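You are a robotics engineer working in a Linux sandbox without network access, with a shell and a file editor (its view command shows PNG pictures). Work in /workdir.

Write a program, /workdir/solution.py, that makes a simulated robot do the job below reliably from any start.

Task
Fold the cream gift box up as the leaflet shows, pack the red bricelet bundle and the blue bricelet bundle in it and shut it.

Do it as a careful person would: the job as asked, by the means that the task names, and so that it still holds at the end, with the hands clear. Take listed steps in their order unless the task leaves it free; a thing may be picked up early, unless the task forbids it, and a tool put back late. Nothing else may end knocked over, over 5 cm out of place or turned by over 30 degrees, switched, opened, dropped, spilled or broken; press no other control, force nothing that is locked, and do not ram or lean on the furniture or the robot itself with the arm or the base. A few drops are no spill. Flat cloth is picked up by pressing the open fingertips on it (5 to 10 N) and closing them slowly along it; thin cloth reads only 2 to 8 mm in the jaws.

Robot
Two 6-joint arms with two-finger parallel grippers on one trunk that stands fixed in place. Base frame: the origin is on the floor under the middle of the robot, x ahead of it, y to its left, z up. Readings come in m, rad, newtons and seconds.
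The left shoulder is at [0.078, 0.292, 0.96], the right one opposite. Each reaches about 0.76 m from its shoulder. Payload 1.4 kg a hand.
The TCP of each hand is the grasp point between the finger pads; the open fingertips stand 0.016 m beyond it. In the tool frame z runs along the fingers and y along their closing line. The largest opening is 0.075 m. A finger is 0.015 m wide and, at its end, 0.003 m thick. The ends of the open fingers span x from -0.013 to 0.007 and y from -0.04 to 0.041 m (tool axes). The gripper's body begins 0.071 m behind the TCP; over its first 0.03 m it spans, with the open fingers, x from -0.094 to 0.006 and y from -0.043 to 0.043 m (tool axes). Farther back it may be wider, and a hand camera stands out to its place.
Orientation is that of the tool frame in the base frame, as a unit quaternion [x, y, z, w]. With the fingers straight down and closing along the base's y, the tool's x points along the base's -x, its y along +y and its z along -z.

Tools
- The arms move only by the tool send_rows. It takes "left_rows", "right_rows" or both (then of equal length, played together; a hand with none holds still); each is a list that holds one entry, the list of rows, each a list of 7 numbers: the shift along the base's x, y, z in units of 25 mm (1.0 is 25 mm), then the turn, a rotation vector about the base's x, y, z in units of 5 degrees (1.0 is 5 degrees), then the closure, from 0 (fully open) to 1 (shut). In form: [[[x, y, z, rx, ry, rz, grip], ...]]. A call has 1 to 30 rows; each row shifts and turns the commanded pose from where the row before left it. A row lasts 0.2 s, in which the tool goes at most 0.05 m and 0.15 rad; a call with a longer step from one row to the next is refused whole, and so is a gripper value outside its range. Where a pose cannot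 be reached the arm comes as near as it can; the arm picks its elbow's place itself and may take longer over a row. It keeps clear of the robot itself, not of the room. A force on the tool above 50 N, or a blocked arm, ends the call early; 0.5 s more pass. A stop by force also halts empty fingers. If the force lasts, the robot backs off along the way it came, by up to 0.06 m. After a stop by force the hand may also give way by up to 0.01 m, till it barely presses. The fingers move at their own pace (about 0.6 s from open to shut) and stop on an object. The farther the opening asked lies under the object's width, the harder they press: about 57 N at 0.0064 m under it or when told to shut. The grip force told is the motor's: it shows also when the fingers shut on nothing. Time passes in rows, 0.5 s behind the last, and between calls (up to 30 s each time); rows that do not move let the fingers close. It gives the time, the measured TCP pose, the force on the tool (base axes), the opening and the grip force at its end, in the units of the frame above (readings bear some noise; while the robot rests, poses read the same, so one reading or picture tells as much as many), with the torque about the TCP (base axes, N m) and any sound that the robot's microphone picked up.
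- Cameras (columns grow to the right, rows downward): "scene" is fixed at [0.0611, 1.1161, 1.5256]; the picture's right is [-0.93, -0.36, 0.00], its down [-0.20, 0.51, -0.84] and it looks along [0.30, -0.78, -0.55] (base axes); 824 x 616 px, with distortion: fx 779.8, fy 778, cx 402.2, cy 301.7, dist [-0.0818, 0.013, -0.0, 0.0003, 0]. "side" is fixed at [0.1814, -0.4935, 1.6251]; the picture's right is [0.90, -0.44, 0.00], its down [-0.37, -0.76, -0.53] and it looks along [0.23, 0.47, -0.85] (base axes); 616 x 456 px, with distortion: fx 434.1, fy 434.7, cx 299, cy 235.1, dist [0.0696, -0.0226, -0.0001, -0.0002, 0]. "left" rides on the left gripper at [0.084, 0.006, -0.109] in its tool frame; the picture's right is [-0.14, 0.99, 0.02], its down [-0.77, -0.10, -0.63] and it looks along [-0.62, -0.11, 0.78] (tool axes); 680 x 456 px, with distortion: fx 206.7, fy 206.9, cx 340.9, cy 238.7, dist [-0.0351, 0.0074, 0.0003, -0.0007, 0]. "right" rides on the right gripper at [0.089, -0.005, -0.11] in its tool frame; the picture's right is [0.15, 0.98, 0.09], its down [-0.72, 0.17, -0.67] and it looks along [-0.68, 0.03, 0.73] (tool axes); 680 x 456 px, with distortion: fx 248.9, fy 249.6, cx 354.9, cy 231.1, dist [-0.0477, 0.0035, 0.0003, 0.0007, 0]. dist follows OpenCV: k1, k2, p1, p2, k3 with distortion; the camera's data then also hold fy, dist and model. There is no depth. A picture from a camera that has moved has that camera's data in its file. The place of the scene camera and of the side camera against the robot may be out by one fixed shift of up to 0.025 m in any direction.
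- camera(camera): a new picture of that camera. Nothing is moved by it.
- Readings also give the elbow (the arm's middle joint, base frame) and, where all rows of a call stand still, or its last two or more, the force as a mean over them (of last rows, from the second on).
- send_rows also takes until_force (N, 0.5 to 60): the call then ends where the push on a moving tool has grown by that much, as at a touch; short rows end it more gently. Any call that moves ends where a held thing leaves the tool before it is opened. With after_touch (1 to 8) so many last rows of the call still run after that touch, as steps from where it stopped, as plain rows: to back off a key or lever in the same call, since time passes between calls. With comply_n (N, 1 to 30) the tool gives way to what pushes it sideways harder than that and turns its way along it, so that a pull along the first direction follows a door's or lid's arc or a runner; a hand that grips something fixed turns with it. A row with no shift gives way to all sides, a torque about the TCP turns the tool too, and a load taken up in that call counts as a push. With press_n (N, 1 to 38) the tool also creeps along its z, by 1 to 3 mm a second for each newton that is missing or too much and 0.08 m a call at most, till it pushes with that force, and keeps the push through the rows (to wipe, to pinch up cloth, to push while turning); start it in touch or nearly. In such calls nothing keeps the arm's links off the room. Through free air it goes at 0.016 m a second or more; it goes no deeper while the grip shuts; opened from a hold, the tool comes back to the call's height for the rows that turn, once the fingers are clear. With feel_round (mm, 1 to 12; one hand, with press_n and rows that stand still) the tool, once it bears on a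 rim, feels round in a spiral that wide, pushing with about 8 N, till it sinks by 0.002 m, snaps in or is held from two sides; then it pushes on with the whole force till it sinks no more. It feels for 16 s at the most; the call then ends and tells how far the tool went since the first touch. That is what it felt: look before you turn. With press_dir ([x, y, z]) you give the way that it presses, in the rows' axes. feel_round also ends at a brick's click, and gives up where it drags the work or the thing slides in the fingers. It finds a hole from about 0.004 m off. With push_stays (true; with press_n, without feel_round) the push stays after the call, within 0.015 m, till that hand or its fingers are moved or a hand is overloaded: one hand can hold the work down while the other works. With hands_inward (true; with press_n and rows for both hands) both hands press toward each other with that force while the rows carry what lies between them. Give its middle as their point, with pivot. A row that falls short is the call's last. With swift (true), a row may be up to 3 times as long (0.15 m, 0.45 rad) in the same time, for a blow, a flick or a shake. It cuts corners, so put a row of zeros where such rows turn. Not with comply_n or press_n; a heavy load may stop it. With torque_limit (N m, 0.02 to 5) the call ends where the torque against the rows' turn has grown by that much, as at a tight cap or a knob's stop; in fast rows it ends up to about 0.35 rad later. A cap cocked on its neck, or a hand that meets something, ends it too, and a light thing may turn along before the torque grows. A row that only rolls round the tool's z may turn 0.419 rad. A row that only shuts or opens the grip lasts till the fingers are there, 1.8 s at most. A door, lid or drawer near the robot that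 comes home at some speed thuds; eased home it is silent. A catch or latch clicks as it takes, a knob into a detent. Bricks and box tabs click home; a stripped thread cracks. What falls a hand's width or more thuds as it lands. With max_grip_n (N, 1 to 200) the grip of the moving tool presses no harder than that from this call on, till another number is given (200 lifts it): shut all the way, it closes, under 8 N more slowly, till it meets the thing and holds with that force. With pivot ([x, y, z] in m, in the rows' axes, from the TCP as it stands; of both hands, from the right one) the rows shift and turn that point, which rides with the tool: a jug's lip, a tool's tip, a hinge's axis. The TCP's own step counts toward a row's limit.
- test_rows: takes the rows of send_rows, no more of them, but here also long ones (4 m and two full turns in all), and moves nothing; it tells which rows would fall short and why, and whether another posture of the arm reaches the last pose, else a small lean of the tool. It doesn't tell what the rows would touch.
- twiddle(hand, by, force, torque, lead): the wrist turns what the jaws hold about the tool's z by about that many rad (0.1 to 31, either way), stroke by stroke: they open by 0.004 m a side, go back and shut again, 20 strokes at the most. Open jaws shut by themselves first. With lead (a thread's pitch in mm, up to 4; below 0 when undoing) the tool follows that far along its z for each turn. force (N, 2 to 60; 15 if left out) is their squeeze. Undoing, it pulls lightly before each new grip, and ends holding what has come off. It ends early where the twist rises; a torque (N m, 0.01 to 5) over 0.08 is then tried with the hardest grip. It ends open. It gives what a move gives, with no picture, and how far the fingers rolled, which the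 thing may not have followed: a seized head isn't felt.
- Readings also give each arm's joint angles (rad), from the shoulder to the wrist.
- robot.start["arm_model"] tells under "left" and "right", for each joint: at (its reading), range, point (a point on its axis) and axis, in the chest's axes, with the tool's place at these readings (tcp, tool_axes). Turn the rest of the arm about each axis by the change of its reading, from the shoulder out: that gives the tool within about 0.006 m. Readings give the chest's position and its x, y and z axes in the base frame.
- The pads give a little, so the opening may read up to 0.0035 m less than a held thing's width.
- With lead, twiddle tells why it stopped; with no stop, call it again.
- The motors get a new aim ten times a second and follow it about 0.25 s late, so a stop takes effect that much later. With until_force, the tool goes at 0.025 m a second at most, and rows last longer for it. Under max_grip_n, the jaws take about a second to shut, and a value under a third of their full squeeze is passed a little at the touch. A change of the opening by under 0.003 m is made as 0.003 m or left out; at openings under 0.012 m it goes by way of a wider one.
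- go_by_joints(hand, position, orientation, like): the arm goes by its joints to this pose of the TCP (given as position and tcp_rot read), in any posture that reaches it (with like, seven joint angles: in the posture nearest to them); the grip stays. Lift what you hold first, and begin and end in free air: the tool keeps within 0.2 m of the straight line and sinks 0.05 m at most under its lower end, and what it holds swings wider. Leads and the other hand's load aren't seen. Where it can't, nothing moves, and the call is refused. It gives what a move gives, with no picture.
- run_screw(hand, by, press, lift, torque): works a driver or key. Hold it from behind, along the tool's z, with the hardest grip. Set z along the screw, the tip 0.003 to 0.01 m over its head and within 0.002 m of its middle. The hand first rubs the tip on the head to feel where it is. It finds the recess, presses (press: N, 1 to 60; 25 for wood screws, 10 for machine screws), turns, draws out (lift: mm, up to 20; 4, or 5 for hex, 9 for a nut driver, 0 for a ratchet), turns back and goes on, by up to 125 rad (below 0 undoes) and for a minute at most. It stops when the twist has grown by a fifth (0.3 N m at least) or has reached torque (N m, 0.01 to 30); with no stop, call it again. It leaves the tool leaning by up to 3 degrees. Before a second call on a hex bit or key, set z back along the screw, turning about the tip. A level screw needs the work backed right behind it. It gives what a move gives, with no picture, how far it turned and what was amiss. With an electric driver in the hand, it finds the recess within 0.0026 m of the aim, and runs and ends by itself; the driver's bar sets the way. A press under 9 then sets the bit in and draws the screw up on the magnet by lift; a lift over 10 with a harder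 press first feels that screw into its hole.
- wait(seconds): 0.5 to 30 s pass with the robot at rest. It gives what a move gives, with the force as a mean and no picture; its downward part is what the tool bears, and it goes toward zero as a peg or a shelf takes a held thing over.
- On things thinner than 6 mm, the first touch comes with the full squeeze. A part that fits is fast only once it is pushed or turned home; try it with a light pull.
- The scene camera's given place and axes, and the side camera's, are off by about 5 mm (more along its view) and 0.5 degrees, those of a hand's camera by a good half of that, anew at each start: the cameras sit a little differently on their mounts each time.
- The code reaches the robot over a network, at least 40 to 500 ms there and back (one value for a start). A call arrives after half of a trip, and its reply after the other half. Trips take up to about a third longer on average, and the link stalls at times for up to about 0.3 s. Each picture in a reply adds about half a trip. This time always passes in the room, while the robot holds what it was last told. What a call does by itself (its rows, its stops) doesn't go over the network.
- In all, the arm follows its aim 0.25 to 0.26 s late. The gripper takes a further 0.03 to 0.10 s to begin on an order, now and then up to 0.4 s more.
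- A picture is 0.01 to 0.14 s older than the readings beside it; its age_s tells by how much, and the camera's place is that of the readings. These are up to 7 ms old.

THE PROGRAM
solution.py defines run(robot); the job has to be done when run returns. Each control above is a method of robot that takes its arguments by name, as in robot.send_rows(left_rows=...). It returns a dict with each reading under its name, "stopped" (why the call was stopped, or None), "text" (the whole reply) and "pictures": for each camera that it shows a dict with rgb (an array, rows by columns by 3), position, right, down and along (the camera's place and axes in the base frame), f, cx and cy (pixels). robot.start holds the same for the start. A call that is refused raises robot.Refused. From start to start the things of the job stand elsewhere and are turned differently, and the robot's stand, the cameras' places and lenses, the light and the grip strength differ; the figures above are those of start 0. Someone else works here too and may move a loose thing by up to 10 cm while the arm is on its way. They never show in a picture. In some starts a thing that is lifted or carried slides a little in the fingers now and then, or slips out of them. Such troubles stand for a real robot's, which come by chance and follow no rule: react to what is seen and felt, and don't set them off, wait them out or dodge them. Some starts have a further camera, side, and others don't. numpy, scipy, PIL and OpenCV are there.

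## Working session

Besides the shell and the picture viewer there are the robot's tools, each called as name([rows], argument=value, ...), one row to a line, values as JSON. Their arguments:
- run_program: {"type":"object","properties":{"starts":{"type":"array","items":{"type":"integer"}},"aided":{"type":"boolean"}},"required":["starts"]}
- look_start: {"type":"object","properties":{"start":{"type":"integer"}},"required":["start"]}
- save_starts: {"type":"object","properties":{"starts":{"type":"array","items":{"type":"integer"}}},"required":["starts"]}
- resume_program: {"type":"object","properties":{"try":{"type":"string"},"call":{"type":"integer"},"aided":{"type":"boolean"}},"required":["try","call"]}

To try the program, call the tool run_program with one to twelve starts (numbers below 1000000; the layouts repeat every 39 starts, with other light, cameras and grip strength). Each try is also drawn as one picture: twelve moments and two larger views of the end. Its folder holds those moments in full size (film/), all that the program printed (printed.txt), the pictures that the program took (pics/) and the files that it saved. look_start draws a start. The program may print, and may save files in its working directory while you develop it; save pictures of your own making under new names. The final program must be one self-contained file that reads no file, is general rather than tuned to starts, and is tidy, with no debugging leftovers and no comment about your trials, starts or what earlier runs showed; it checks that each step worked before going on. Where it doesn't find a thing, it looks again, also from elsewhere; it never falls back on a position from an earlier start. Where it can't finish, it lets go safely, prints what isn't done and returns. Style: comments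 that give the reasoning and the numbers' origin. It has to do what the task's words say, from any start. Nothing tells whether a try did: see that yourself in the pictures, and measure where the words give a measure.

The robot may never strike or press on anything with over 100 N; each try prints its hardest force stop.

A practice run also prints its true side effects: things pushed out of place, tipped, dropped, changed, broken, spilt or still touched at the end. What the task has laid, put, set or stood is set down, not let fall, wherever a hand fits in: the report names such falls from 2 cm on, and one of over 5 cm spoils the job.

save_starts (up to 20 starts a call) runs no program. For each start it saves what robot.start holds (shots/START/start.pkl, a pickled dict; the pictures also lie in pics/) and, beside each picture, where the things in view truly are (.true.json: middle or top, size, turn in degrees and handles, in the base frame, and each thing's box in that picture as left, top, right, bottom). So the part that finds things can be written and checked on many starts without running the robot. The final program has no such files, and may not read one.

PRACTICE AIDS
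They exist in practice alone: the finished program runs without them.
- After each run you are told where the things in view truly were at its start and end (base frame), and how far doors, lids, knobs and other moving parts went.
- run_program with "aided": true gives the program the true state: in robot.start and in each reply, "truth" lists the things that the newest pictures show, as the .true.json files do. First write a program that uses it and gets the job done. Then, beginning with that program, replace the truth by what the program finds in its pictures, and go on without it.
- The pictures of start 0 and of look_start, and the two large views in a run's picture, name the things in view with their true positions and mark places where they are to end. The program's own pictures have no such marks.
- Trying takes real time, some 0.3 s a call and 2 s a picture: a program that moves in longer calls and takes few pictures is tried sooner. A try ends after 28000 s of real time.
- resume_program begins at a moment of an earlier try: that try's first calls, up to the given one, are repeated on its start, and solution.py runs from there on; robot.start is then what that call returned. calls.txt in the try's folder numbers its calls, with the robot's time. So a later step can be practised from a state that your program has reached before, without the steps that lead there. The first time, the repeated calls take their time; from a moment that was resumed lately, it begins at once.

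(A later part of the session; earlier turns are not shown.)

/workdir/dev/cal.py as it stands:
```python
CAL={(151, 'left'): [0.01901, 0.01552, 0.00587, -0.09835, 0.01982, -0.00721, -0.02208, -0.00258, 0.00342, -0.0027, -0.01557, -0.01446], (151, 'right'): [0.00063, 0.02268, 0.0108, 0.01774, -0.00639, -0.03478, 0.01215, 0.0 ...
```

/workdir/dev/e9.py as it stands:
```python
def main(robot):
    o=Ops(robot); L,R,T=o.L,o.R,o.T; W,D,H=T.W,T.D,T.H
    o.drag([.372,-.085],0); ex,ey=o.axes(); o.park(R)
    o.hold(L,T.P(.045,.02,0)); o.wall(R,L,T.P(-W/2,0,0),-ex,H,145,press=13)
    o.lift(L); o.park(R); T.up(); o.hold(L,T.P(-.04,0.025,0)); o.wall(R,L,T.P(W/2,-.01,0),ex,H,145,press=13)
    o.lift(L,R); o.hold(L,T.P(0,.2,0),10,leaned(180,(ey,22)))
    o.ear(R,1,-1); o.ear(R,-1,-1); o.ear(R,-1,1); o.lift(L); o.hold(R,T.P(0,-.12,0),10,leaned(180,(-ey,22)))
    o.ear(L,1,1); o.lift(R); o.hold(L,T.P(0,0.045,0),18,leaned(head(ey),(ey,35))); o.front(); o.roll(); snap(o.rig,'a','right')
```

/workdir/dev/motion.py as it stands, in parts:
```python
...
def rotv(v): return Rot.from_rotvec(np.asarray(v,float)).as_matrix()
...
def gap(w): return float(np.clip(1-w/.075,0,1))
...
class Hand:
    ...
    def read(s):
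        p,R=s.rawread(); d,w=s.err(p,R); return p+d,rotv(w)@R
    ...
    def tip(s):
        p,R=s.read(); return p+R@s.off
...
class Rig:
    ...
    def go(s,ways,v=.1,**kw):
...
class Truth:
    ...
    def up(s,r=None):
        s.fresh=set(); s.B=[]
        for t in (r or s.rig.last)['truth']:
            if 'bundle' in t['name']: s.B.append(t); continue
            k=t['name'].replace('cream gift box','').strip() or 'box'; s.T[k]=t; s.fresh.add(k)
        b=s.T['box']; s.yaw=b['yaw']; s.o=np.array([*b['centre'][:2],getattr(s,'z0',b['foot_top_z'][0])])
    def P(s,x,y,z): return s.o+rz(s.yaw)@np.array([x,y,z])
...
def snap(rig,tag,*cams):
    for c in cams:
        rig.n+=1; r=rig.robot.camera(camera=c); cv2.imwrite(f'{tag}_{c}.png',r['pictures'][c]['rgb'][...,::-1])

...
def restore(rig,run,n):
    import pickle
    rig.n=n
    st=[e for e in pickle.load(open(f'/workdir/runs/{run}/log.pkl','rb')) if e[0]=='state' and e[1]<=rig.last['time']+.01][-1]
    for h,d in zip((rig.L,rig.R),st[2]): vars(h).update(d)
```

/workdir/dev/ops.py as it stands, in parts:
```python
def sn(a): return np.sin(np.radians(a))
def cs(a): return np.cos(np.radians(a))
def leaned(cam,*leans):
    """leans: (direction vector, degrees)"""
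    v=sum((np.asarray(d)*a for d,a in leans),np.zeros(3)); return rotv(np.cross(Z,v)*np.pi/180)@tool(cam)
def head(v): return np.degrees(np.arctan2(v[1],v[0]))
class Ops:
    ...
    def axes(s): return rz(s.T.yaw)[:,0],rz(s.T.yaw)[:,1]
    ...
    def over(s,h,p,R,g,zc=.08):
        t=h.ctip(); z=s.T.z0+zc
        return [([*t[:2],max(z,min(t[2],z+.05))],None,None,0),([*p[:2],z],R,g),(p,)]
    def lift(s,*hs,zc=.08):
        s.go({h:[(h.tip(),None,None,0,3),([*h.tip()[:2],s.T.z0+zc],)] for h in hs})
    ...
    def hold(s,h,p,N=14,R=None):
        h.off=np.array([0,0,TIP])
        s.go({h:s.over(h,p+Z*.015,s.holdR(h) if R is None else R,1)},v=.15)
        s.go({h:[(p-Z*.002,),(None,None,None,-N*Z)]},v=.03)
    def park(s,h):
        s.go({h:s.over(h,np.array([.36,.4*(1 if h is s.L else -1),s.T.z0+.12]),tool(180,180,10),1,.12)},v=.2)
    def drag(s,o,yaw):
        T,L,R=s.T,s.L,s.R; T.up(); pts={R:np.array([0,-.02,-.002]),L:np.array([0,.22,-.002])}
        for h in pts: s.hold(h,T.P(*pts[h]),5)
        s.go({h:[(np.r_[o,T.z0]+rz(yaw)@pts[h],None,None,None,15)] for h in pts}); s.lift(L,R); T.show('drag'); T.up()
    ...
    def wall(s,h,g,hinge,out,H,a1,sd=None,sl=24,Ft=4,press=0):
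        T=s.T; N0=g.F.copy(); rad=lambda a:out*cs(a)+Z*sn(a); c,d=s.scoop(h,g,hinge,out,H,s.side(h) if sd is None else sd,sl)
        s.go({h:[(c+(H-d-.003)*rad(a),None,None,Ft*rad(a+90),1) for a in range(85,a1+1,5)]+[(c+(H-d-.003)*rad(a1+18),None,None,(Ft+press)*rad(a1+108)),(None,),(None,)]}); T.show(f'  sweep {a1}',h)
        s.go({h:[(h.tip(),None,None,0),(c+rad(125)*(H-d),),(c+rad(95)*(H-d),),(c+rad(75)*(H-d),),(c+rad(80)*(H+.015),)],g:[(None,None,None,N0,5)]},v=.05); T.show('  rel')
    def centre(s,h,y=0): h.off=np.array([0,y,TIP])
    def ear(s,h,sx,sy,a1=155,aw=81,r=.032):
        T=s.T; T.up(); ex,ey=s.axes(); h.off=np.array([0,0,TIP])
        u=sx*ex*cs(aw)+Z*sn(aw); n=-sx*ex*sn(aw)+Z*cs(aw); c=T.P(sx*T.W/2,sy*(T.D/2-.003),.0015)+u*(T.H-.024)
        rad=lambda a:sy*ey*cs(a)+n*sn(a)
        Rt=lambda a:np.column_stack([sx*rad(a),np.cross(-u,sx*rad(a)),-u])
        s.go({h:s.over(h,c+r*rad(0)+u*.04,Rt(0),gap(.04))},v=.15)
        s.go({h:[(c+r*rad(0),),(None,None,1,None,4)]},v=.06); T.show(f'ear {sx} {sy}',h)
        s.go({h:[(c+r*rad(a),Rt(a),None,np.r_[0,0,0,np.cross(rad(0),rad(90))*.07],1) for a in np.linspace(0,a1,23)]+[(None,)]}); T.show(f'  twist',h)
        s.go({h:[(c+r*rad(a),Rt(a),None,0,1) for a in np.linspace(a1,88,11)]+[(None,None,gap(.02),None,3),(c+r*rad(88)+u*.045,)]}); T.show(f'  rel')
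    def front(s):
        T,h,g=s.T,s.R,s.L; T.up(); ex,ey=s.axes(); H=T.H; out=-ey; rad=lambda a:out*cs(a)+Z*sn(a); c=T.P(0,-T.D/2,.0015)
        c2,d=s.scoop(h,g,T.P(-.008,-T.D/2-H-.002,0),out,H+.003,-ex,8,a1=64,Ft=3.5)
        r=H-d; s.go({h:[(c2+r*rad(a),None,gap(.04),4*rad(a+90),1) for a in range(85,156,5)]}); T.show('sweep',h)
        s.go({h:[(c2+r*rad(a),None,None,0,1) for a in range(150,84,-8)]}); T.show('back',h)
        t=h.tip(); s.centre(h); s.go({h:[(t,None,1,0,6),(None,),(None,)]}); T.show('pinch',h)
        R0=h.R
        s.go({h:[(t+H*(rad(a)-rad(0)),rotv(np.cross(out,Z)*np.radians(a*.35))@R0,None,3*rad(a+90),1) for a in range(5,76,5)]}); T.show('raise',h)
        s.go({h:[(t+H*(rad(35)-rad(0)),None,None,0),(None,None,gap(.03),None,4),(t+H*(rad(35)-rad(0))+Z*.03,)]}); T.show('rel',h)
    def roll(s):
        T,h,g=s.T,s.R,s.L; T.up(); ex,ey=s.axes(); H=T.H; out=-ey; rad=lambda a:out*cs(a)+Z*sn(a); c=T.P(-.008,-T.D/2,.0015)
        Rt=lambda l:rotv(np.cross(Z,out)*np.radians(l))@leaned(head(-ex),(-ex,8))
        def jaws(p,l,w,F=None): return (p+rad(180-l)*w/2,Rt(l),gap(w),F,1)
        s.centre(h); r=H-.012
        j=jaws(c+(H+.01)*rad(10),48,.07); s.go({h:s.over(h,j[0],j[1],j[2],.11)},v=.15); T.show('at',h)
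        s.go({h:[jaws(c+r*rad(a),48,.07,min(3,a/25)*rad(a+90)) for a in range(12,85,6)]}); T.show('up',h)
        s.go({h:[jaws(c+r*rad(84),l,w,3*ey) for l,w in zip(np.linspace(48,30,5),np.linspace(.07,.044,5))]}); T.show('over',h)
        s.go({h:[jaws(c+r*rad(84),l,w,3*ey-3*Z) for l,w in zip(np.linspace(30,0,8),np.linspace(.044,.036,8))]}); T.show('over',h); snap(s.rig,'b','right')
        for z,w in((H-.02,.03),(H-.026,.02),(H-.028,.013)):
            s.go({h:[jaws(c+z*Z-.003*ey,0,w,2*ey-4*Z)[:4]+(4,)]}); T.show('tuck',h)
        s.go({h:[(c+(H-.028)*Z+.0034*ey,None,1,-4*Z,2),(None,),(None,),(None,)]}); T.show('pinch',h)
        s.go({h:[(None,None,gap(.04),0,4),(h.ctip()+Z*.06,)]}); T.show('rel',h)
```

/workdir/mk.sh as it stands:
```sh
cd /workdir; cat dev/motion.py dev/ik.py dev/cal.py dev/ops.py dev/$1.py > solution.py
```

run_program(starts=[9], aided=true)

```text
start 9: the program ran to its end; ended at 233 s after 73 calls; force stops 0; side effects: gift box is still touched; picture: runs/040_start9/film.png
truly, at the start (base frame, m): cream gift box middle [0.405, -0.016, 0.738], turned 6.0 degrees; bricelet bundle middle [0.553, -0.382, 0.749], turned -113.0 degrees; cream gift box inside top [0.405, -0.015, 0.739], turned 6.0 degrees; bricelet bundle middle [0.401, 0.48, 0.749], turned -152.0 degrees; cream gift box lid middle [0.384, 0.196, 0.738], turned to 0.0 degrees (shut 90.0, open 0.0); cream gift box left lid wing middle [0.293, 0.191, 0.738], turned to 0.0 degrees (shut 90.0, open 0.0); cream gift box back wall middle [0.394, 0.093, 0.738], turned to -0.0 degrees (shut 90.0, open 0.0); cream gift box left back ear middle [0.294, 0.082, 0.738], turned to 0.0 degrees (shut 90.0, open 0.0); cream gift box lid flap middle [0.375, 0.296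, 0.738], turned to 0.0 degrees (shut 90.0, open 0.0); cream gift box right lid wing middle [0.475, 0.209, 0.738], turned to 0.0 degrees (shut 90.0, open 0.0); cream gift box right back ear middle [0.495, 0.102, 0.738], turned to 0.0 degrees (shut 90.0, open 0.0); cream gift box left side middle [0.304, -0.026, 0.738], turned to -0.0 degrees (shut 90.0, open 0.0); cream gift box right side middle [0.506, -0.007, 0.738], turned to -0.0 degrees (shut 90.0, open 0.0); cream gift box front wall middle [0.416, -0.125, 0.738], turned to -0.0 degrees (shut 90.0, open 0.0); cream gift box left front ear middle [0.315, -0.134, 0.738], turned to -0.0 degrees (shut 90.0, open 0.0); cream gift box inner wall middle [0.421, -0.182, 0.738], turned to -0.0 degrees (shut 90.0, open 0.0)
truly, at the end (base frame, m): cream gift box middle [0.384, -0.083, 0.738], turned -3.0 degrees; bricelet bundle middle [0.553, -0.382, 0.749], turned -113.0 degrees; cream gift box inside top [0.384, -0.081, 0.739], turned -3.0 degrees; bricelet bundle middle [0.401, 0.48, 0.749], turned -152.0 degrees; cream gift box inner wall middle [0.378, -0.183, 0.802], turned to 76.9 degrees (shut 90.0, open 0.0); cream gift box left back ear middle [0.336, 0.006, 0.768], turned to 80.3 degrees (shut 90.0, open 0.0); cream gift box back wall middle [0.391, 0.027, 0.738], turned to 0.0 degrees (shut 90.0, open 0.0); cream gift box right back ear middle [0.443, -0.001, 0.769], turned to 79.7 degrees (shut 90.0, open 0.0); cream gift box wall top middle [0.377, -0.199, 0.781], turned to 6.0 degrees (shut 90.0, open 0.0); cream gift box front wall middle [0.378, -0.182, 0.758], turned to 52.9 degrees (shut 90.0, open 0.0); cream gift box left front ear middle [0.325, -0.164, 0.768], turned to 80.7 degrees (shut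 90.0, open 0.0); cream gift box left side middle [0.304, -0.078, 0.763], turned to 79.8 degrees (shut 90.0, open 0.0); cream gift box right front ear middle [0.434, -0.172, 0.768], turned to 78.2 degrees (shut 90.0, open 0.0); cream gift box right side middle [0.465, -0.088, 0.763], turned to 77.6 degrees (shut 90.0, open 0.0); cream gift box lid middle [0.397, 0.131, 0.738], turned to -0.0 degrees (shut 90.0, open 0.0); cream gift box left lid wing middle [0.306, 0.139, 0.738], turned to 0.1 degrees (shut 90.0, open 0.0)
truly, parts that move: cream gift box lid turns from 90 (shut) to 0 (open) degrees: 0 at the start, -0.1 to 1.1 on the way, -0 at the end; cream gift box left lid wing turns from 90 (shut) to 0 (open) degrees: 0 at the start, 0 to 0.1 on the way, 0.1 at the end; cream gift box back wall turns from 90 (shut) to 0 (open) degrees: -0 at the start, -1.4 to 2.6 on the way, 0 at the end; cream gift box left back ear turns from 90 (shut) to 0 (open) degrees: 0 at the start, -42.1 to 154.3 on the way, 80.3 at the end; cream gift box lid flap turns from 90 (shut) to 0 (open) degrees: 0 at the start, 0 to 0 on the way, 0 at the end; cream gift box right lid wing turns from 90 (shut) to 0 (open) degrees: 0 at the start, 0 to 0 on the way, 0 at the end; cream gift box right back ear turns from 90 (shut) to 0 (open) degrees: 0 at the start, -15.4 to 152.5 on the way, 79.7 at the end; cream gift box left side turns from 90 (shut) to 0 (open) degrees: -0 at the start, -0 to 151.2 on the way, 79.8 at the end
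LBE=-30 LFE=-30 LS=85 |
#22 push 13 | 392 -78 2 0 |  | r 120,-11,-4 F17,0,1 w41/6
#23   up 0.93 | 387 -82 -1 0 | RS=35 | r 110,-11,26 F14,-2,2 w41/6
#24   rel | 387 -82 -1 0 | RS=13 | r 137,-1,1 F-7,-3,1 w40/0
#25   82 | 387 -82 -1 0 | RS=78 | r 82,-2,37 F9,0,1 w40/2
#26   sweep 145 | 387 -82 -1 0 | RBE=-15 RFE=-15 RS=142 | r 46,-1,10 F7,0,19 w40/2
#27   rel | 387 -82 -1 0 | RBE=-4 RFE=-4 RS=77 |
#32 ear 1 -1 | 386 -82 -1 0 | RFE=-1 RS=82 | r 79,-115,26 F-4,-2,0 w2/59
#33   twist | 383 -82 -3 0 | RFE=146 RS=80 | r 62,-50,30 F5,1,1 w2/59
#34   rel | 383 -82 -3 0 | RFE=77 RS=77 |
#36 ear -1 -1 | 382 -82 -3 0 | LFE=0 LS=81 | r -80,-115,27 F-1,0,2 w2/59
#37   twist | 382 -82 -3 0 | LFE=155 | r -66,-49,29 F0,0,0 w2/59
#38   rel | 382 -82 -3 0 | LFE=81 |
#40 ear -1 1 | 382 -82 -3 3 | BW=3 LBE=-1 | r -83,119,44 F-2,0,12 w2/59
#41   twist | 382 -82 -3 0 | BW=-0 LBE=154 LS=92 | r -60,51,46 F2,-1,9 w2/59
#42   rel | 382 -82 -3 0 | LBE=80 LS=86 |
#47 ear 1 1 | 383 -82 -3 0 | RBE=-1 RS=87 | l 70,114,36 F-4,3,1 w2/59
#48   twist | 383 -82 -3 2 | BW=2 FW=-8 RBE=152 RS=84 WT=6 | l 58,57,39 F-3,-2,3 w2/59
#49   rel | 383 -82 -3 0 | BW=-0 FW=-0 RBE=80 RS=77 WT=1 |
#54 push 13 | 383 -82 -3 0 |  | r -16,-184,-2 F-1,-11,5 w41/6
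#55   up 0.85 | 383 -82 -3 0 | FW=11 IW=60 WT=17 | r -16,-138,44 F-1,-5,-1 w40/1
#56   rel | 383 -82 -3 0 | FW=-0 IW=23 WT=2 | r -18,-195,2 F2,1,2 w40/0
#57   82 | 383 -82 -3 0 | FW=12 IW=59 WT=16 | r -13,-139,39 F-1,-5,-1 w40/2
#58 sweep | 383 -82 -3 0 | FW=-0 IW=149 RFE=80 | r -16,-106,12 F-1,-4,3 w40/1
#59 back | 383 -82 -3 0 | IW=95 RFE=77 WT=8 | r -15,-135,35 F4,2,-1 w40/0
#60 pinch | 384 -82 -3 0 | IW=81 WT=4 | r -17,-144,38 F2,0,0 w2/45
#61 raise | 384 -83 -3 0 | FW=60 IW=44 LFE=84 LS=83 RFE=80 RS=76 | r -16,-96,85 F-3,-7,-1 w2/45
#62 rel | 384 -83 -3 0 | FW=27 IW=68 LFE=81 RFE=77 WT=5 | r -14,-126,98 F0,0,-3 w30/0
#63 at | 384 -83 -3 0 |  | r -9,-123,38 F0,1,3 w70/0
#64 up | 384 -83 -3 0 | FW=79 LFE=87 LS=81 RFE=86 RS=73 | r -9,-66,67 F1,-4,-2 w70/0
#65 over | 384 -83 -3 0 | FW=90 LFE=91 RFE=96 | r -9,-63,58 F-2,-2,-1 w44/0
#66 over | 384 -83 -3 0 | FW=93 IW=75 LFE=108 RFE=101 RS=75 | r -8,-59,58 F-4,-5,12 w36/0
#68 tuck | 384 -83 -3 0 | IW=78 WT=8 | r -7,-62,55 F0,-1,20 w29/1
#69 tuck | 384 -83 -3 0 | RS=77 WT=10 | r -6,-67,55 F-1,0,24 w20/1
#70 tuck | 384 -83 -3 0 | RFE=103 | r -6,-70,54 F-2,-2,24 w14/2
#71 pinch | 384 -83 -3 0 | WT=12 | r -6,-77,54 F0,-1,25 w0/42
#72 rel | 384 -83 -3 0 | FW=53 LFE=81 RFE=78 WT=6 | r -5,-81,88 F-1,0,-3 w40/0
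```

```bash
cd /workdir && head -30 $(ls -d runs/* | tail -1)/printed.txt
```

```text
#6 drag | 387 -75 0 0 |  |
#11 push 13 | 388 -75 0 0 |  | r -122,-5,3 F-13,-2,11 w41/6
#12   up 0.96 | 392 -77 2 0 | LS=47 | r -107,-3,40 F-11,-1,0 w41/4
#13   rel | 392 -77 2 0 | LS=16 | r -137,1,5 F0,1,4 w40/0
#14   82 | 392 -77 2 0 | LS=85 | r -78,2,43 F-9,-2,4 w40/2
#15   sweep 145 | 392 -77 2 0 | LBE=-42 LFE=-42 LS=151 | r -43,2,18 F-7,0,20 w40/2
#16   rel | 392 -77 2 0 | LBE=-30 LFE=-30 LS=85 |
#22 push 13 | 392 -78 2 0 |  | r 120,-11,-4 F17,0,1 w41/6
#23   up 0.93 | 387 -82 -1 0 | RS=35 | r 110,-11,26 F14,-2,2 w41/6
#24   rel | 387 -82 -1 0 | RS=13 | r 137,-1,1 F-7,-3,1 w40/0
#25   82 | 387 -82 -1 0 | RS=78 | r 82,-2,37 F9,0,1 w40/2
#26   sweep 145 | 387 -82 -1 0 | RBE=-15 RFE=-15 RS=142 | r 46,-1,10 F7,0,19 w40/2
#27   rel | 387 -82 -1 0 | RBE=-4 RFE=-4 RS=77 |
#32 ear 1 -1 | 386 -82 -1 0 | RFE=-1 RS=82 | r 79,-115,26 F-4,-2,0 w2/59
#33   twist | 383 -82 -3 0 | RFE=146 RS=80 | r 62,-50,30 F5,1,1 w2/59
#34   rel | 383 -82 -3 0 | RFE=77 RS=77 |
#36 ear -1 -1 | 382 -82 -3 0 | LFE=0 LS=81 | r -80,-115,27 F-1,0,2 w2/59
#37   twist | 382 -82 -3 0 | LFE=155 | r -66,-49,29 F0,0,0 w2/59
#38   rel | 382 -82 -3 0 | LFE=81 |
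#40 ear -1 1 | 382 -82 -3 3 | BW=3 LBE=-1 | r -83,119,44 F-2,0,12 w2/59
#41   twist | 382 -82 -3 0 | BW=-0 LBE=154 LS=92 | r -60,51,46 F2,-1,9 w2/59
#42   rel | 382 -82 -3 0 | LBE=80 LS=86 |
#47 ear 1 1 | 383 -82 -3 0 | RBE=-1 RS=87 | l 70,114,36 F-4,3,1 w2/59
#48   twist | 383 -82 -3 2 | BW=2 FW=-8 RBE=152 RS=84 WT=6 | l 58,57,39 F-3,-2,3 w2/59
#49   rel | 383 -82 -3 0 | BW=-0 FW=-0 RBE=80 RS=77 WT=1 |
#54 push 13 | 383 -82 -3 0 |  | r -16,-184,-2 F-1,-11,5 w41/6
#55   up 0.85 | 383 -82 -3 0 | FW=11 IW=60 WT=17 | r -16,-138,44 F-1,-5,-1 w40/1
#56   rel | 383 -82 -3 0 | FW=-0 IW=23 WT=2 | r -18,-195,2 F2,1,2 w40/0
#57   82 | 383 -82 -3 0 | FW=12 IW=59 WT=16 | r -13,-139,39 F-1,-5,-1 w40/2
#58 sweep | 383 -82 -3 0 | FW=-0 IW=149 RFE=80 | r -16,-106,12 F-1,-4,3 w40/1
```

```bash
cd /workdir && cat > dev/e12.py <<'E'
def main(robot):
    s=o=Ops(robot); L,R,T=o.L,o.R,o.T; W,D,H=T.W,T.D,T.H
    show=T.show; T.show=lambda t,*h:show(t,*h) if ('sweep' in t or 'up' in t or (t=='  rel' and not h)) else 0
    o.drag([.385,-.05],0); ex,ey=o.axes(); o.park(R)
    o.hold(L,T.P(.045,.02,0)); o.wall(R,L,T.P(-W/2,0,0),-ex,H,135,press=0)
    T.up(); h=R; out=-ex; rad=lambda a:out*cs(a)+Z*sn(a); c=T.P(-W/2,0,.005); r=.033; m=[]
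    for a,F,t in((150,5,0),(150,5,0),(150,5,3),(150,5,20),(150,5,0),(170,22,0),(170,22,10)):
        s.go({h:[(c+(H+.015)*rad(50),None,None,0),(c+r*rad(50),),(c+r*rad(80),),(c+r*rad(110),),(c+r*rad(135),None,None,3*rad(225),4),(c+r*rad(a),None,None,F*rad(a+90),8),(None,)]})
        if t: s.rig.last=robot.wait(seconds=t)
        T.up(); m.append(f"{t}s:{T.T['left side']['now']:.0f}")
        s.go({h:[(h.tip(),None,None,0,8),(c+r*rad(125),),(c+r*rad(95),),(c+r*rad(50),)]},v=.05); T.up(); m[-1]+=f">{T.T['left side']['now']:.0f}"
    s.rig.last=robot.wait(seconds=30); T.up(); print(*m,T.T['left side']['now'])
E
sh mk.sh e12
```

```text
(no output)
```

run_program(starts=[33,10], aided=true)

```text
start 33: the program ran to its end; ended at 177 s after 34 calls; force stops 0; side effects: gift box is still touched; picture: runs/041_start33/film.png
truly, at the start (base frame, m): cream gift box middle [0.403, 0.006, 0.737], turned 11.0 degrees; bricelet bundle middle [0.466, 0.465, 0.748], turned -111.0 degrees; cream gift box inside top [0.403, 0.008, 0.738], turned 11.0 degrees; bricelet bundle middle [0.458, -0.26, 0.748], turned -162.0 degrees; cream gift box left front ear middle [0.323, -0.12, 0.737], turned to -0.0 degrees (shut 90.0, open 0.0); cream gift box left side middle [0.302, -0.014, 0.737], turned to 0.0 degrees (shut 90.0, open 0.0); cream gift box front wall middle [0.424, -0.099, 0.737], turned to -0.0 degrees (shut 90.0, open 0.0); cream gift box wall top middle [0.43, -0.126, 0.737], turned to -0.0 degrees (shut 90.0, open 0.0); cream gift box inner wall middle [0.435, -0.152, 0.737], turned to -0.0 degrees (shut 90.0, open 0.0); cream gift box left back ear middle [0.281, 0.09, 0.737], turned to 0.0 degrees (shut 90.0, open 0.0); cream gift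 box back wall middle [0.383, 0.111, 0.737], turned to -0.0 degrees (shut 90.0, open 0.0); cream gift box right front ear middle [0.526, -0.08, 0.737], turned to -0.0 degrees (shut 90.0, open 0.0); cream gift box right side middle [0.505, 0.026, 0.737], turned to 0.0 degrees (shut 90.0, open 0.0); cream gift box lid flap middle [0.344, 0.305, 0.737], turned to 0.0 degrees (shut 90.0, open 0.0); cream gift box right back ear middle [0.485, 0.13, 0.737], turned to 0.0 degrees (shut 90.0, open 0.0); cream gift box left lid wing middle [0.271, 0.195, 0.737], turned to 0.0 degrees (shut 90.0, open 0.0)
truly, at the end (base frame, m): cream gift box middle [0.401, -0.046, 0.737], turned 5.0 degrees; bricelet bundle middle [0.466, 0.465, 0.748], turned -111.0 degrees; cream gift box inside top [0.401, -0.045, 0.738], turned 5.0 degrees; bricelet bundle middle [0.458, -0.26, 0.748], turned -162.0 degrees; cream gift box left side middle [0.298, -0.055, 0.737], turned to 0.1 degrees (shut 90.0, open 0.0); cream gift box right side middle [0.505, -0.037, 0.737], turned to 0.0 degrees (shut 90.0, open 0.0); cream gift box back wall middle [0.392, 0.06, 0.737], turned to 0.0 degrees (shut 90.0, open 0.0); cream gift box right back ear middle [0.495, 0.068, 0.737], turned to 0.1 degrees (shut 90.0, open 0.0); cream gift box left front ear middle [0.308, -0.163, 0.737], turned to 0.0 degrees (shut 90.0, open 0.0); cream gift box left back ear middle [0.289, 0.05, 0.737], turned to 0.0 degrees (shut 90.0, open 0.0); cream gift box front wall middle [0.411, -0.153, 0.737], turned to 0.1 degrees (shut 90.0, open 0.0); cream gift box right front ear middle [0.514, -0.145, 0.737], turned to 0.0 degrees (shut 90.0, open 0.0); cream gift box wall top middle [0.413, -0.18, 0.737], turned to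 -0.0 degrees (shut 90.0, open 0.0); cream gift box inner wall middle [0.415, -0.207, 0.737], turned to -0.0 degrees (shut 90.0, open 0.0); cream gift box lid middle [0.383, 0.161, 0.737], turned to -0.0 degrees (shut 90.0, open 0.0); cream gift box right lid wing middle [0.476, 0.172, 0.737], turned to 0.1 degrees (shut 90.0, open 0.0)
truly, parts that move: cream gift box left front ear turns from 90 (shut) to 0 (open) degrees: -0 at the start, -0 to -0 on the way, 0 at the end; cream gift box left side turns from 90 (shut) to 0 (open) degrees: 0 at the start, 0 to 0.1 on the way, 0.1 at the end; cream gift box front wall turns from 90 (shut) to 0 (open) degrees: -0 at the start, -0 to 0.1 on the way, 0.1 at the end; cream gift box wall top turns from 90 (shut) to 0 (open) degrees: -0 at the start, -0 to -0 on the way, -0 at the end; cream gift box inner wall turns from 90 (shut) to 0 (open) degrees: -0 at the start, -0 to -0 on the way, -0 at the end; cream gift box left back ear turns from 90 (shut) to 0 (open) degrees: 0 at the start, 0 to 0 on the way, 0 at the end; cream gift box back wall turns from 90 (shut) to 0 (open) degrees: -0 at the start, -0 to -0 on the way, 0 at the end; cream gift box right front ear turns from 90 (shut) to 0 (open) degrees: -0 at the start, -0 to -0 on the way, 0 at the end
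#12   up 1.37 | 402 -46 5 0 |  | r -44,1,57 F-2,-1,-2 w40/0
#15   sweep 135 | 401 -46 5 0 |  | r -42,-7,10 F-5,-2,1 w40/0
#16   rel | 401 -46 5 0 |  |
0s:0>0 0s:0>0 3s:0>0 20s:0>0 0s:0>0 0s:0>0 10s:0>0 0.1

start 10: the program ran to its end; ended at 176 s after 34 calls; force stops 0; side effects: gift box is still touched; picture: runs/041_start10/film.png
truly, at the start (base frame, m): cream gift box middle [0.432, -0.009, 0.747], turned 2.0 degrees; bricelet bundle middle [0.614, 0.439, 0.757], turned 29.0 degrees; cream gift box inside top [0.432, -0.007, 0.748], turned 2.0 degrees; bricelet bundle middle [0.417, -0.289, 0.757], turned -173.0 degrees; cream gift box left front ear middle [0.339, -0.126, 0.747], turned to -0.0 degrees (shut 90.0, open 0.0); cream gift box left side middle [0.334, -0.013, 0.747], turned to -0.0 degrees (shut 90.0, open 0.0); cream gift box front wall middle [0.437, -0.123, 0.747], turned to -0.0 degrees (shut 90.0, open 0.0); cream gift box wall top middle [0.438, -0.15, 0.747], turned to -0.0 degrees (shut 90.0, open 0.0); cream gift box inner wall middle [0.439, -0.178, 0.747], turned to 0.0 degrees (shut 90.0, open 0.0); cream gift box left back ear middle [0.329, 0.1, 0.747], turned to 0.0 degrees (shut 90.0, open 0.0); cream gift box right front ear middle [0.535, -0.118, 0.747], turned to -0.0 degrees (shut 90.0, open 0.0); cream gift box lid flap middle [0.419, 0.318, 0.747], turned to 0.0 degrees (shut 90.0, open 0.0); cream gift box right side middle [0.531, -0.005, 0.747], turned to -0.0 degrees (shut 90.0, open 0.0); cream gift box back wall middle [0.428, 0.105, 0.747], turned to -0.0 degrees (shut 90.0, open 0.0); cream gift box left lid wing middle [0.335, 0.213, 0.747], turned to 0.0 degrees (shut 90.0, open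 0.0); cream gift box lid middle [0.423, 0.214, 0.747], turned to 0.0 degrees (shut 90.0, open 0.0)
truly, at the end (base frame, m): cream gift box middle [0.403, -0.046, 0.747], turned 1.0 degrees; bricelet bundle middle [0.614, 0.439, 0.757], turned 29.0 degrees; cream gift box inside top [0.403, -0.044, 0.748], turned 1.0 degrees; bricelet bundle middle [0.417, -0.289, 0.757], turned -173.0 degrees; cream gift box left side middle [0.332, -0.047, 0.771], turned to 96.4 degrees (shut 90.0, open 0.0); cream gift box right side middle [0.502, -0.044, 0.747], turned to 0.0 degrees (shut 90.0, open 0.0); cream gift box back wall middle [0.401, 0.068, 0.747], turned to 0.0 degrees (shut 90.0, open 0.0); cream gift box left front ear middle [0.314, -0.152, 0.773], turned to -45.2 degrees (shut 90.0, open 0.0); cream gift box right back ear middle [0.5, 0.069, 0.747], turned to 0.0 degrees (shut 90.0, open 0.0); cream gift box left back ear middle [0.311, 0.058, 0.773], turned to -45.1 degrees (shut 90.0, open 0.0); cream gift box front wall middle [0.405, -0.16, 0.747], turned to 0.0 degrees (shut 90.0, open 0.0); cream gift box right front ear middle [0.503, -0.157, 0.747], turned to 0.0 degrees (shut 90.0, open 0.0); cream gift box wall top middle [0.405, -0.187, 0.747], turned to -0.0 degrees (shut 90.0, open 0.0); cream gift box inner wall middle [0.406, -0.214, 0.747], turned to -0.0 degrees (shut 90.0, open 0.0); cream gift box lid middle [0.4, 0.177, 0.747], turned to -0.0 degrees (shut 90.0, open 0.0); cream gift box right lid wing middle [0.488, 0.182, 0.747], turned to 0.0 degrees (shut 90.0, open 0.0)
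truly, parts that move: cream gift box left front ear turns from 90 (shut) to 0 (open) degrees: -0 at the start, -78.9 to -0 on the way, -45.2 at the end; cream gift box left side turns from 90 (shut) to 0 (open) degrees: -0 at the start, -0 to 161.1 on the way, 96.4 at the end; cream gift box front wall turns from 90 (shut) to 0 (open) degrees: -0 at the start, -0 to 0.1 on the way, 0 at the end; cream gift box wall top turns from 90 (shut) to 0 (open) degrees: -0 at the start, -0 to -0 on the way, -0 at the end; cream gift box inner wall turns from 90 (shut) to 0 (open) degrees: 0 at the start, 0 to 0 on the way, -0 at the end; cream gift box left back ear turns from 90 (shut) to 0 (open) degrees: 0 at the start, -78.9 to 0 on the way, -45.1 at the end; cream gift box right front ear turns from 90 (shut) to 0 (open) degrees: -0 at the start, -0 to -0 on the way, 0 at the end; cream gift box lid flap turns from 90 (shut) to 0 (open) degrees: 0 at the start, 0 to 0 on the way, 0 at the end
#12   up 0.97 | 402 -45 1 0 | LS=40 | r -108,-5,28 F-10,2,-1 w41/4
#15   sweep 135 | 402 -45 1 0 | LBE=-10 LFE=-10 LS=139 | r -46,2,22 F-8,-3,11 w40/1
#16   rel | 402 -45 1 0 | LBE=-1 LFE=-1 LS=73 |
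0s:137>78 0s:138>80 3s:138>81 20s:137>81 0s:137>81 0s:151>89 10s:161>96 96.4
```

```bash
cd /workdir
python3 - <<'E'
s=open('dev/ops.py').read()
s=s.replace("(Ft+press)*rad(a1+108)),(None,),(None,)]})","(Ft+press)*rad(a1+108)),(None,None,None,None,12)]})")
s=s.replace("s.over(h,c+r*rad(0)+u*.04,Rt(0),gap(.04))","s.over(h,c+r*rad(-15)+u*.04,Rt(-15),gap(.055))").replace("[(c+r*rad(0),),(None,None,1,None,4)]","[(c+r*rad(-15),),(c+r*rad(0),Rt(0),1,None,5)]").replace("a1=155,aw=81","a1=152,aw=85")
open('dev/ops.py','w').write(s)
E
sed -i 's/press=13/press=17/g' dev/e9.py; sh mk.sh e9
```

```text
(no output)
```

run_program(starts=[9], aided=true)

```text
start 9: the program ran to its end; ended at 123 s after 36 calls; force stops 0; side effects: gift box lid is still touched; picture: runs/042_start9/film.png
truly, at the start (base frame, m): cream gift box middle [0.405, -0.016, 0.738], turned 6.0 degrees; bricelet bundle middle [0.553, -0.382, 0.749], turned -113.0 degrees; cream gift box inside top [0.405, -0.015, 0.739], turned 6.0 degrees; bricelet bundle middle [0.401, 0.48, 0.749], turned -152.0 degrees; cream gift box lid middle [0.384, 0.196, 0.738], turned to 0.0 degrees (shut 90.0, open 0.0); cream gift box left lid wing middle [0.293, 0.191, 0.738], turned to 0.0 degrees (shut 90.0, open 0.0); cream gift box back wall middle [0.394, 0.093, 0.738], turned to -0.0 degrees (shut 90.0, open 0.0); cream gift box left back ear middle [0.294, 0.082, 0.738], turned to 0.0 degrees (shut 90.0, open 0.0); cream gift box lid flap middle [0.375, 0.296, 0.738], turned to 0.0 degrees (shut 90.0, open 0.0); cream gift box right lid wing middle [0.475, 0.209, 0.738], turned to 0.0 degrees (shut 90.0, open 0.0); cream gift box right back ear middle [0.495, 0.102, 0.738],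 turned to 0.0 degrees (shut 90.0, open 0.0); cream gift box left side middle [0.304, -0.026, 0.738], turned to -0.0 degrees (shut 90.0, open 0.0); cream gift box right side middle [0.506, -0.007, 0.738], turned to -0.0 degrees (shut 90.0, open 0.0); cream gift box front wall middle [0.416, -0.125, 0.738], turned to -0.0 degrees (shut 90.0, open 0.0); cream gift box left front ear middle [0.315, -0.134, 0.738], turned to -0.0 degrees (shut 90.0, open 0.0); cream gift box inner wall middle [0.421, -0.182, 0.738], turned to -0.0 degrees (shut 90.0, open 0.0)
truly, at the end (base frame, m): cream gift box middle [0.385, -0.082, 0.738], turned -2.0 degrees; bricelet bundle middle [0.553, -0.382, 0.749], turned -113.0 degrees; cream gift box inside top [0.385, -0.081, 0.74], turned -2.0 degrees; bricelet bundle middle [0.401, 0.48, 0.749], turned -152.0 degrees; cream gift box lid middle [0.391, 0.131, 0.738], turned to 1.0 degrees (shut 90.0, open 0.0); cream gift box right front ear middle [0.434, -0.17, 0.766], turned to 79.0 degrees (shut 90.0, open 0.0); cream gift box left lid wing middle [0.3, 0.137, 0.738], turned to 0.0 degrees (shut 90.0, open 0.0); cream gift box right lid wing middle [0.482, 0.132, 0.738], turned to 0.0 degrees (shut 90.0, open 0.0); cream gift box back wall middle [0.388, 0.027, 0.738], turned to -1.3 degrees (shut 90.0, open 0.0); cream gift box lid flap middle [0.394, 0.231, 0.738], turned to 0.0 degrees (shut 90.0, open 0.0); cream gift box right side middle [0.464, -0.085, 0.764], turned to 84.0 degrees (shut 90.0, open 0.0); cream gift box front wall middle [0.382, -0.192, 0.738], turned to 0.6 degrees (shut 90.0, open 0.0); cream gift box wall top middle [0.381, -0.221, 0.738], turned to -0.0 degrees (shut 90.0, open 0.0); cream gift box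 inner wall middle [0.38, -0.249, 0.738], turned to -0.0 degrees (shut 90.0, open 0.0); cream gift box left back ear middle [0.294, 0.022, 0.765], turned to -41.7 degrees (shut 90.0, open 0.0); cream gift box right back ear middle [0.484, 0.018, 0.762], turned to -38.1 degrees (shut 90.0, open 0.0)
truly, parts that move: cream gift box lid turns from 90 (shut) to 0 (open) degrees: 0 at the start, -0.1 to 1.3 on the way, 1 at the end; cream gift box left lid wing turns from 90 (shut) to 0 (open) degrees: 0 at the start, 0 to 0 on the way, 0 at the end; cream gift box back wall turns from 90 (shut) to 0 (open) degrees: -0 at the start, -1.7 to 0.1 on the way, -1.3 at the end; cream gift box left back ear turns from 90 (shut) to 0 (open) degrees: 0 at the start, -77.1 to 0 on the way, -41.7 at the end; cream gift box lid flap turns from 90 (shut) to 0 (open) degrees: 0 at the start, 0 to 0 on the way, 0 at the end; cream gift box right lid wing turns from 90 (shut) to 0 (open) degrees: 0 at the start, 0 to 0 on the way, 0 at the end; cream gift box right back ear turns from 90 (shut) to 0 (open) degrees: 0 at the start, -74.6 to 0 on the way, -38.1 at the end; cream gift box left side turns from 90 (shut) to 0 (open) degrees: -0 at the start, -0 to 160.6 on the way, 92.6 at the end
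#6 drag | 386 -76 0 0 |  |
#11 push 13 | 387 -76 0 0 |  | r -122,-5,3 F-15,-4,12 w41/6
#12   up 0.98 | 389 -77 1 0 | LS=49 | r -105,-5,41 F-10,0,0 w41/4
#13   rel | 389 -77 1 0 | LS=17 | r -135,-3,5 F0,-2,5 w40/0
#14   82 | 389 -78 1 0 | LS=86 | r -77,1,42 F-8,-3,2 w40/2
#16   sweep 145 | 390 -78 1 0 | LBE=-77 LFE=-77 LS=161 | r -41,0,13 F-6,1,19 w40/1
#17   rel | 390 -78 1 0 | LBE=-42 LFE=-42 LS=93 |
#23 push 13 | 390 -78 1 0 |  | r 119,-11,-4 F13,-1,2 w41/6
#24   up 0.95 | 385 -82 -2 0 | RS=37 | r 109,-10,27 F11,-1,2 w41/6
#25   rel | 385 -82 -2 0 | RS=14 | r 137,-1,1 F-4,-2,1 w40/0
#26   82 | 385 -82 -2 0 | RS=80 | r 81,-1,36 F11,3,0 w40/2
#28   sweep 145 | 385 -82 -2 0 | RBE=-75 RFE=-75 RS=160 | r 38,-3,5 F7,1,19 w40/2
#29   rel | 385 -82 -2 0 | RBE=-38 RFE=-38 RS=91 |
#34 ear 1 -1 | 385 -82 -2 0 | RFE=0 RS=85 | r 80,-115,30 F-2,0,1 w2/59
#35   twist | 385 -82 -2 0 | BW=-2 RFE=152 | r 63,-49,32 F6,4,-1 w2/59
#36   rel | 385 -82 -2 0 | RFE=79 |
LIMIT right 6 [ 0.298 -0.189  0.836]
```

```bash
cd /workdir && sed -i 's/c+r\*rad(-15)+u\*.04,Rt(-15),gap(.055)/c+r*rad(-20)+u*.04,Rt(0),gap(.07)/; s/\[(c+r\*rad(-15),)/[(c+r*rad(-20),)/; s/a1=152,aw=85/a1=152,aw=87/' dev/ops.py
cat > dev/e11.py <<'E'
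def main(robot):
    s=o=Ops(robot); L,R,T=o.L,o.R,o.T; W,D,H=T.W,T.D,T.H; restore(o.rig,'042_start9',36); ex,ey=o.axes()
    o.ear(R,-1,-1); o.ear(R,-1,1); o.lift(L); o.hold(R,T.P(0,-.12,0),10,leaned(180,(-ey,22)))
    o.ear(L,1,1); o.lift(R); o.hold(L,T.P(0,0.045,0),18,leaned(head(ey),(ey,35))); o.front(); o.roll(); snap(o.rig,'a','right')
E
sh mk.sh e11
```

```text
(no output)
```

resume_program(try="042_start9", call=36, aided=true)

```text
start 9: the program ran to its end; ended at 242 s after 39 calls; force stops 0; side effects: gift box is still touched; picture: runs/043_start9/film.png
truly, at the start (base frame, m): cream gift box middle [0.405, -0.016, 0.738], turned 6.0 degrees; bricelet bundle middle [0.553, -0.382, 0.749], turned -113.0 degrees; cream gift box inside top [0.405, -0.015, 0.739], turned 6.0 degrees; bricelet bundle middle [0.401, 0.48, 0.749], turned -152.0 degrees; cream gift box lid middle [0.384, 0.196, 0.738], turned to 0.0 degrees (shut 90.0, open 0.0); cream gift box left lid wing middle [0.293, 0.191, 0.738], turned to 0.0 degrees (shut 90.0, open 0.0); cream gift box back wall middle [0.394, 0.093, 0.738], turned to -0.0 degrees (shut 90.0, open 0.0); cream gift box left back ear middle [0.294, 0.082, 0.738], turned to 0.0 degrees (shut 90.0, open 0.0); cream gift box lid flap middle [0.375, 0.296, 0.738], turned to 0.0 degrees (shut 90.0, open 0.0); cream gift box right lid wing middle [0.475, 0.209, 0.738], turned to 0.0 degrees (shut 90.0, open 0.0); cream gift box right back ear middle [0.495, 0.102, 0.738], turned to 0.0 degrees (shut 90.0, open 0.0); cream gift box left side middle [0.304, -0.026, 0.738], turned to -0.0 degrees (shut 90.0, open 0.0); cream gift box right side middle [0.506, -0.007, 0.738], turned to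 -0.0 degrees (shut 90.0, open 0.0); cream gift box front wall middle [0.416, -0.125, 0.738], turned to -0.0 degrees (shut 90.0, open 0.0); cream gift box left front ear middle [0.315, -0.134, 0.738], turned to -0.0 degrees (shut 90.0, open 0.0); cream gift box inner wall middle [0.421, -0.182, 0.738], turned to -0.0 degrees (shut 90.0, open 0.0)
truly, at the end (base frame, m): cream gift box middle [0.381, -0.085, 0.738], turned 2.0 degrees; bricelet bundle middle [0.553, -0.382, 0.749], turned -113.0 degrees; cream gift box inside top [0.381, -0.083, 0.739], turned 2.0 degrees; bricelet bundle middle [0.401, 0.48, 0.749], turned -152.0 degrees; cream gift box inner wall middle [0.385, -0.19, 0.804], turned to 67.6 degrees (shut 90.0, open 0.0); cream gift box back wall middle [0.376, 0.025, 0.738], turned to 0.0 degrees (shut 90.0, open 0.0); cream gift box right back ear middle [0.428, 0.006, 0.766], turned to 72.7 degrees (shut 90.0, open 0.0); cream gift box left back ear middle [0.327, -0.001, 0.766], turned to 79.4 degrees (shut 90.0, open 0.0); cream gift box wall top middle [0.385, -0.202, 0.78], turned to 6.7 degrees (shut 90.0, open 0.0); cream gift box left front ear middle [0.333, -0.171, 0.766], turned to 82.7 degrees (shut 90.0, open 0.0); cream gift box front wall middle [0.385, -0.185, 0.758], turned to 50.9 degrees (shut 90.0, open 0.0); cream gift box right side middle [0.459, -0.082, 0.763], turned to 84.5 degrees (shut 90.0, open 0.0); cream gift box right front ear middle [0.435, -0.167, 0.766], turned to 82.6 degrees (shut 90.0, open 0.0); cream gift box left side middle [0.302, -0.088, 0.763], turned to 84.5 degrees (shut 90.0, open 0.0); cream gift box lid middle [0.372, 0.129, 0.738], turned to -0.0 degrees (shut 90.0, open 0.0); cream gift box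 right lid wing middle [0.463, 0.136, 0.738], turned to 0.0 degrees (shut 90.0, open 0.0)
truly, parts that move: cream gift box lid turns from 90 (shut) to 0 (open) degrees: 0 at the start, -0.1 to 1.3 on the way, -0 at the end; cream gift box left lid wing turns from 90 (shut) to 0 (open) degrees: 0 at the start, 0 to 0.1 on the way, 0.1 at the end; cream gift box back wall turns from 90 (shut) to 0 (open) degrees: -0 at the start, -1.7 to 0.1 on the way, 0 at the end; cream gift box left back ear turns from 90 (shut) to 0 (open) degrees: 0 at the start, -77.1 to 151.3 on the way, 79.4 at the end; cream gift box lid flap turns from 90 (shut) to 0 (open) degrees: 0 at the start, 0 to 0.1 on the way, 0.1 at the end; cream gift box right lid wing turns from 90 (shut) to 0 (open) degrees: 0 at the start, 0 to 0 on the way, 0 at the end; cream gift box right back ear turns from 90 (shut) to 0 (open) degrees: 0 at the start, -74.6 to 137.2 on the way, 72.7 at the end; cream gift box left side turns from 90 (shut) to 0 (open) degrees: -0 at the start, -0 to 160.6 on the way, 84.5 at the end
#38 ear -1 -1 | 384 -83 -2 0 | LBE=-42 LS=88 RFE=79 | r -77,-113,30 F-4,0,0 w2/59
#39   twist | 384 -83 -2 0 | LFE=152 | r -62,-50,30 F2,3,-2 w2/59
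#40   rel | 384 -83 -2 0 | LFE=79 |
#42 ear -1 1 | 384 -83 -2 0 | LBE=-0 | r -78,113,31 F-3,-3,0 w2/59
#43   twist | 384 -83 -2 0 | LBE=151 | r -63,55,32 F3,3,-1 w2/59
#44   rel | 384 -83 -2 0 | LBE=80 |
#49 ear 1 1 | 387 -82 -3 1 | RBE=1 RS=88 | l 66,115,31 F-12,8,1 w2/59
#50   twist | 377 -84 3 1 | RBE=137 RS=82 | l 48,61,33 F-14,11,3 w2/59
#51   rel | 379 -84 2 0 | RBE=73 RS=79 |
#56 push 13 | 379 -84 2 0 |  | r -15,-184,-2 F0,-10,4 w41/5
#57   up 0.86 | 379 -84 2 0 | FW=12 IW=61 WT=18 | r -15,-137,44 F1,-3,-1 w40/2
#58   rel | 379 -84 2 0 | FW=-0 IW=24 WT=3 | r -16,-195,2 F0,1,3 w40/0
#59   82 | 380 -84 2 0 | FW=23 IW=47 WT=13 | r -17,-136,37 F-1,-5,-2 w40/1
#60 sweep | 380 -84 2 0 | FW=3 IW=128 LFE=91 WT=17 | r -18,-124,12 F-2,-8,5 w40/3
#61 back | 380 -84 2 0 | FW=11 IW=80 LFE=79 WT=9 | r -16,-137,34 F3,1,-1 w40/1
#62 pinch | 380 -84 2 0 | IW=66 WT=6 | r -16,-142,35 F3,0,0 w2/59
#63 raise | 380 -84 2 0 | FW=75 IW=28 LFE=87 LS=84 RFE=86 WT=4 | r -14,-90,79 F-6,-5,-3 w2/59
#64 rel | 380 -84 2 0 | FW=35 IW=56 LFE=79 RFE=79 WT=6 | r -13,-130,98 F0,0,-2 w30/0
#65 at | 380 -84 2 0 |  | r -9,-124,39 F1,1,2 w70/0
#66 up | 380 -85 2 0 | FW=82 LFE=88 RFE=88 | r -9,-64,68 F5,-4,-3 w70/1
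#67 over | 380 -85 2 0 | FW=91 IW=66 LFE=91 RFE=91 | r -8,-63,58 F1,-3,-2 w44/0
#68 over | 381 -85 2 0 | IW=100 LS=82 WT=9 | r -9,-63,45 F-4,-4,3 w36/6
#70 tuck | 381 -85 2 0 | IW=106 RS=81 | r -9,-66,42 F2,0,11 w30/8
#71 tuck | 381 -85 2 0 | IW=114 | r -8,-71,42 F-2,-1,14 w23/19
#72 tuck | 381 -85 2 0 | IW=119 LFE=90 RS=83 | r -8,-73,41 F-2,-2,16 w18/51
#73 pinch | 381 -85 2 0 | IW=122 WT=11 | r -8,-76,41 F1,1,18 w16/58
#74 rel | 381 -85 2 0 | FW=51 IW=68 LFE=83 LS=84 RFE=83 WT=7 | r -6,-79,88 F-1,0,-3 w40/0
```

```bash
cd /workdir
python3 - <<'E'
s=open('dev/ops.py').read()
s=s[:s.index("    def front(")]+'''    def front(s):
        T,h,g=s.T,s.R,s.L; T.up(); ex,ey=s.axes(); H=T.H; out=-ey; rad=lambda a:out*cs(a)+Z*sn(a); c=T.P(-.008,-T.D/2,.0015); Ln=2*H+.005; w=.04
        Rt=lambda l:rotv(np.cross(Z,out)*np.radians(l))@leaned(head(-ex),(-ex,5))
        s.centre(g); s.centre(h,np.sign(Rt(0)[:,1]@out)*w/2); p=T.P(-T.W/2,.01,H-.02); Rg=leaned(head(ey),(ey,15)); e=c+out*Ln
        s.go({g:s.over(g,p+Z*.04,Rg,gap(.045)),h:s.over(h,e+out*.025+Z*.008,Rt(45),gap(w))},v=.15)
        s.go({g:[(p,),(None,None,1,None,4),(p+Z*.02,rotv(-ex*.05)@Rg,None,None,4)]},v=.06); T.show('tilt',g)
        s.go({h:[(e-out*.016+Z*.006,)]},v=.05); T.show('under',h)
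        s.go({g:[(p+Z*.008,),(None,None,gap(.03),None,4),(p+Z*.055,)]},v=.06); T.show('let',h)
        s.hold(g,T.P(0,.03,0),22,leaned(head(ey),(ey,35))); T.show('held',h); r=Ln-.02
        s.go({h:[(c+r*rad(a),Rt(np.interp(a,[30,88],[45,5])),None,3*rad(a+90),1) for a in range(8,89,4)]}); T.show('up',h)
        c=c+Z*H; r=.034
        for a0 in(90,130,170): s.go({h:[(c+r*rad(a),None,None,6*rad(a+90)+2*ey,1) for a in range(a0+5,a0+41,5)]}); T.show('roll',h)
        s.go({h:[(None,None,None,None,8),(h.tip(),None,None,0)]+[(c+r*rad(a)+out*.02*(200-a)/100,) for a in range(200,80,-20)]+[(c+Z*.02+out*.055,)]}); T.show('rel',h)
'''+s[s.index("    def roll("):]
s=s.replace("rad(84)","rad(88)").replace("for z,w in((H-.02,.03),(H-.026,.02),(H-.028,.013))","for z,w in((H-.022,.036),(H-.03,.026),(H-.034,.014))").replace("np.linspace(.07,.044,5)","np.linspace(.07,.048,5)").replace("np.linspace(.044,.036,8)","np.linspace(.048,.042,8)").replace("(c+(H-.028)*Z+.0034*ey","(c+(H-.034)*Z+.0034*ey")
open('dev/ops.py','w').write(s)
E
cat > dev/e11.py <<'E'
def main(robot):
    s=o=Ops(robot); L,R,T=o.L,o.R,o.T; W,D,H=T.W,T.D,T.H; restore(o.rig,'043_start9',51); ex,ey=o.axes()
    o.lift(R); o.front(); o.roll(); snap(o.rig,'a','right')
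E
sh mk.sh e11
```

```text
(no output)
```

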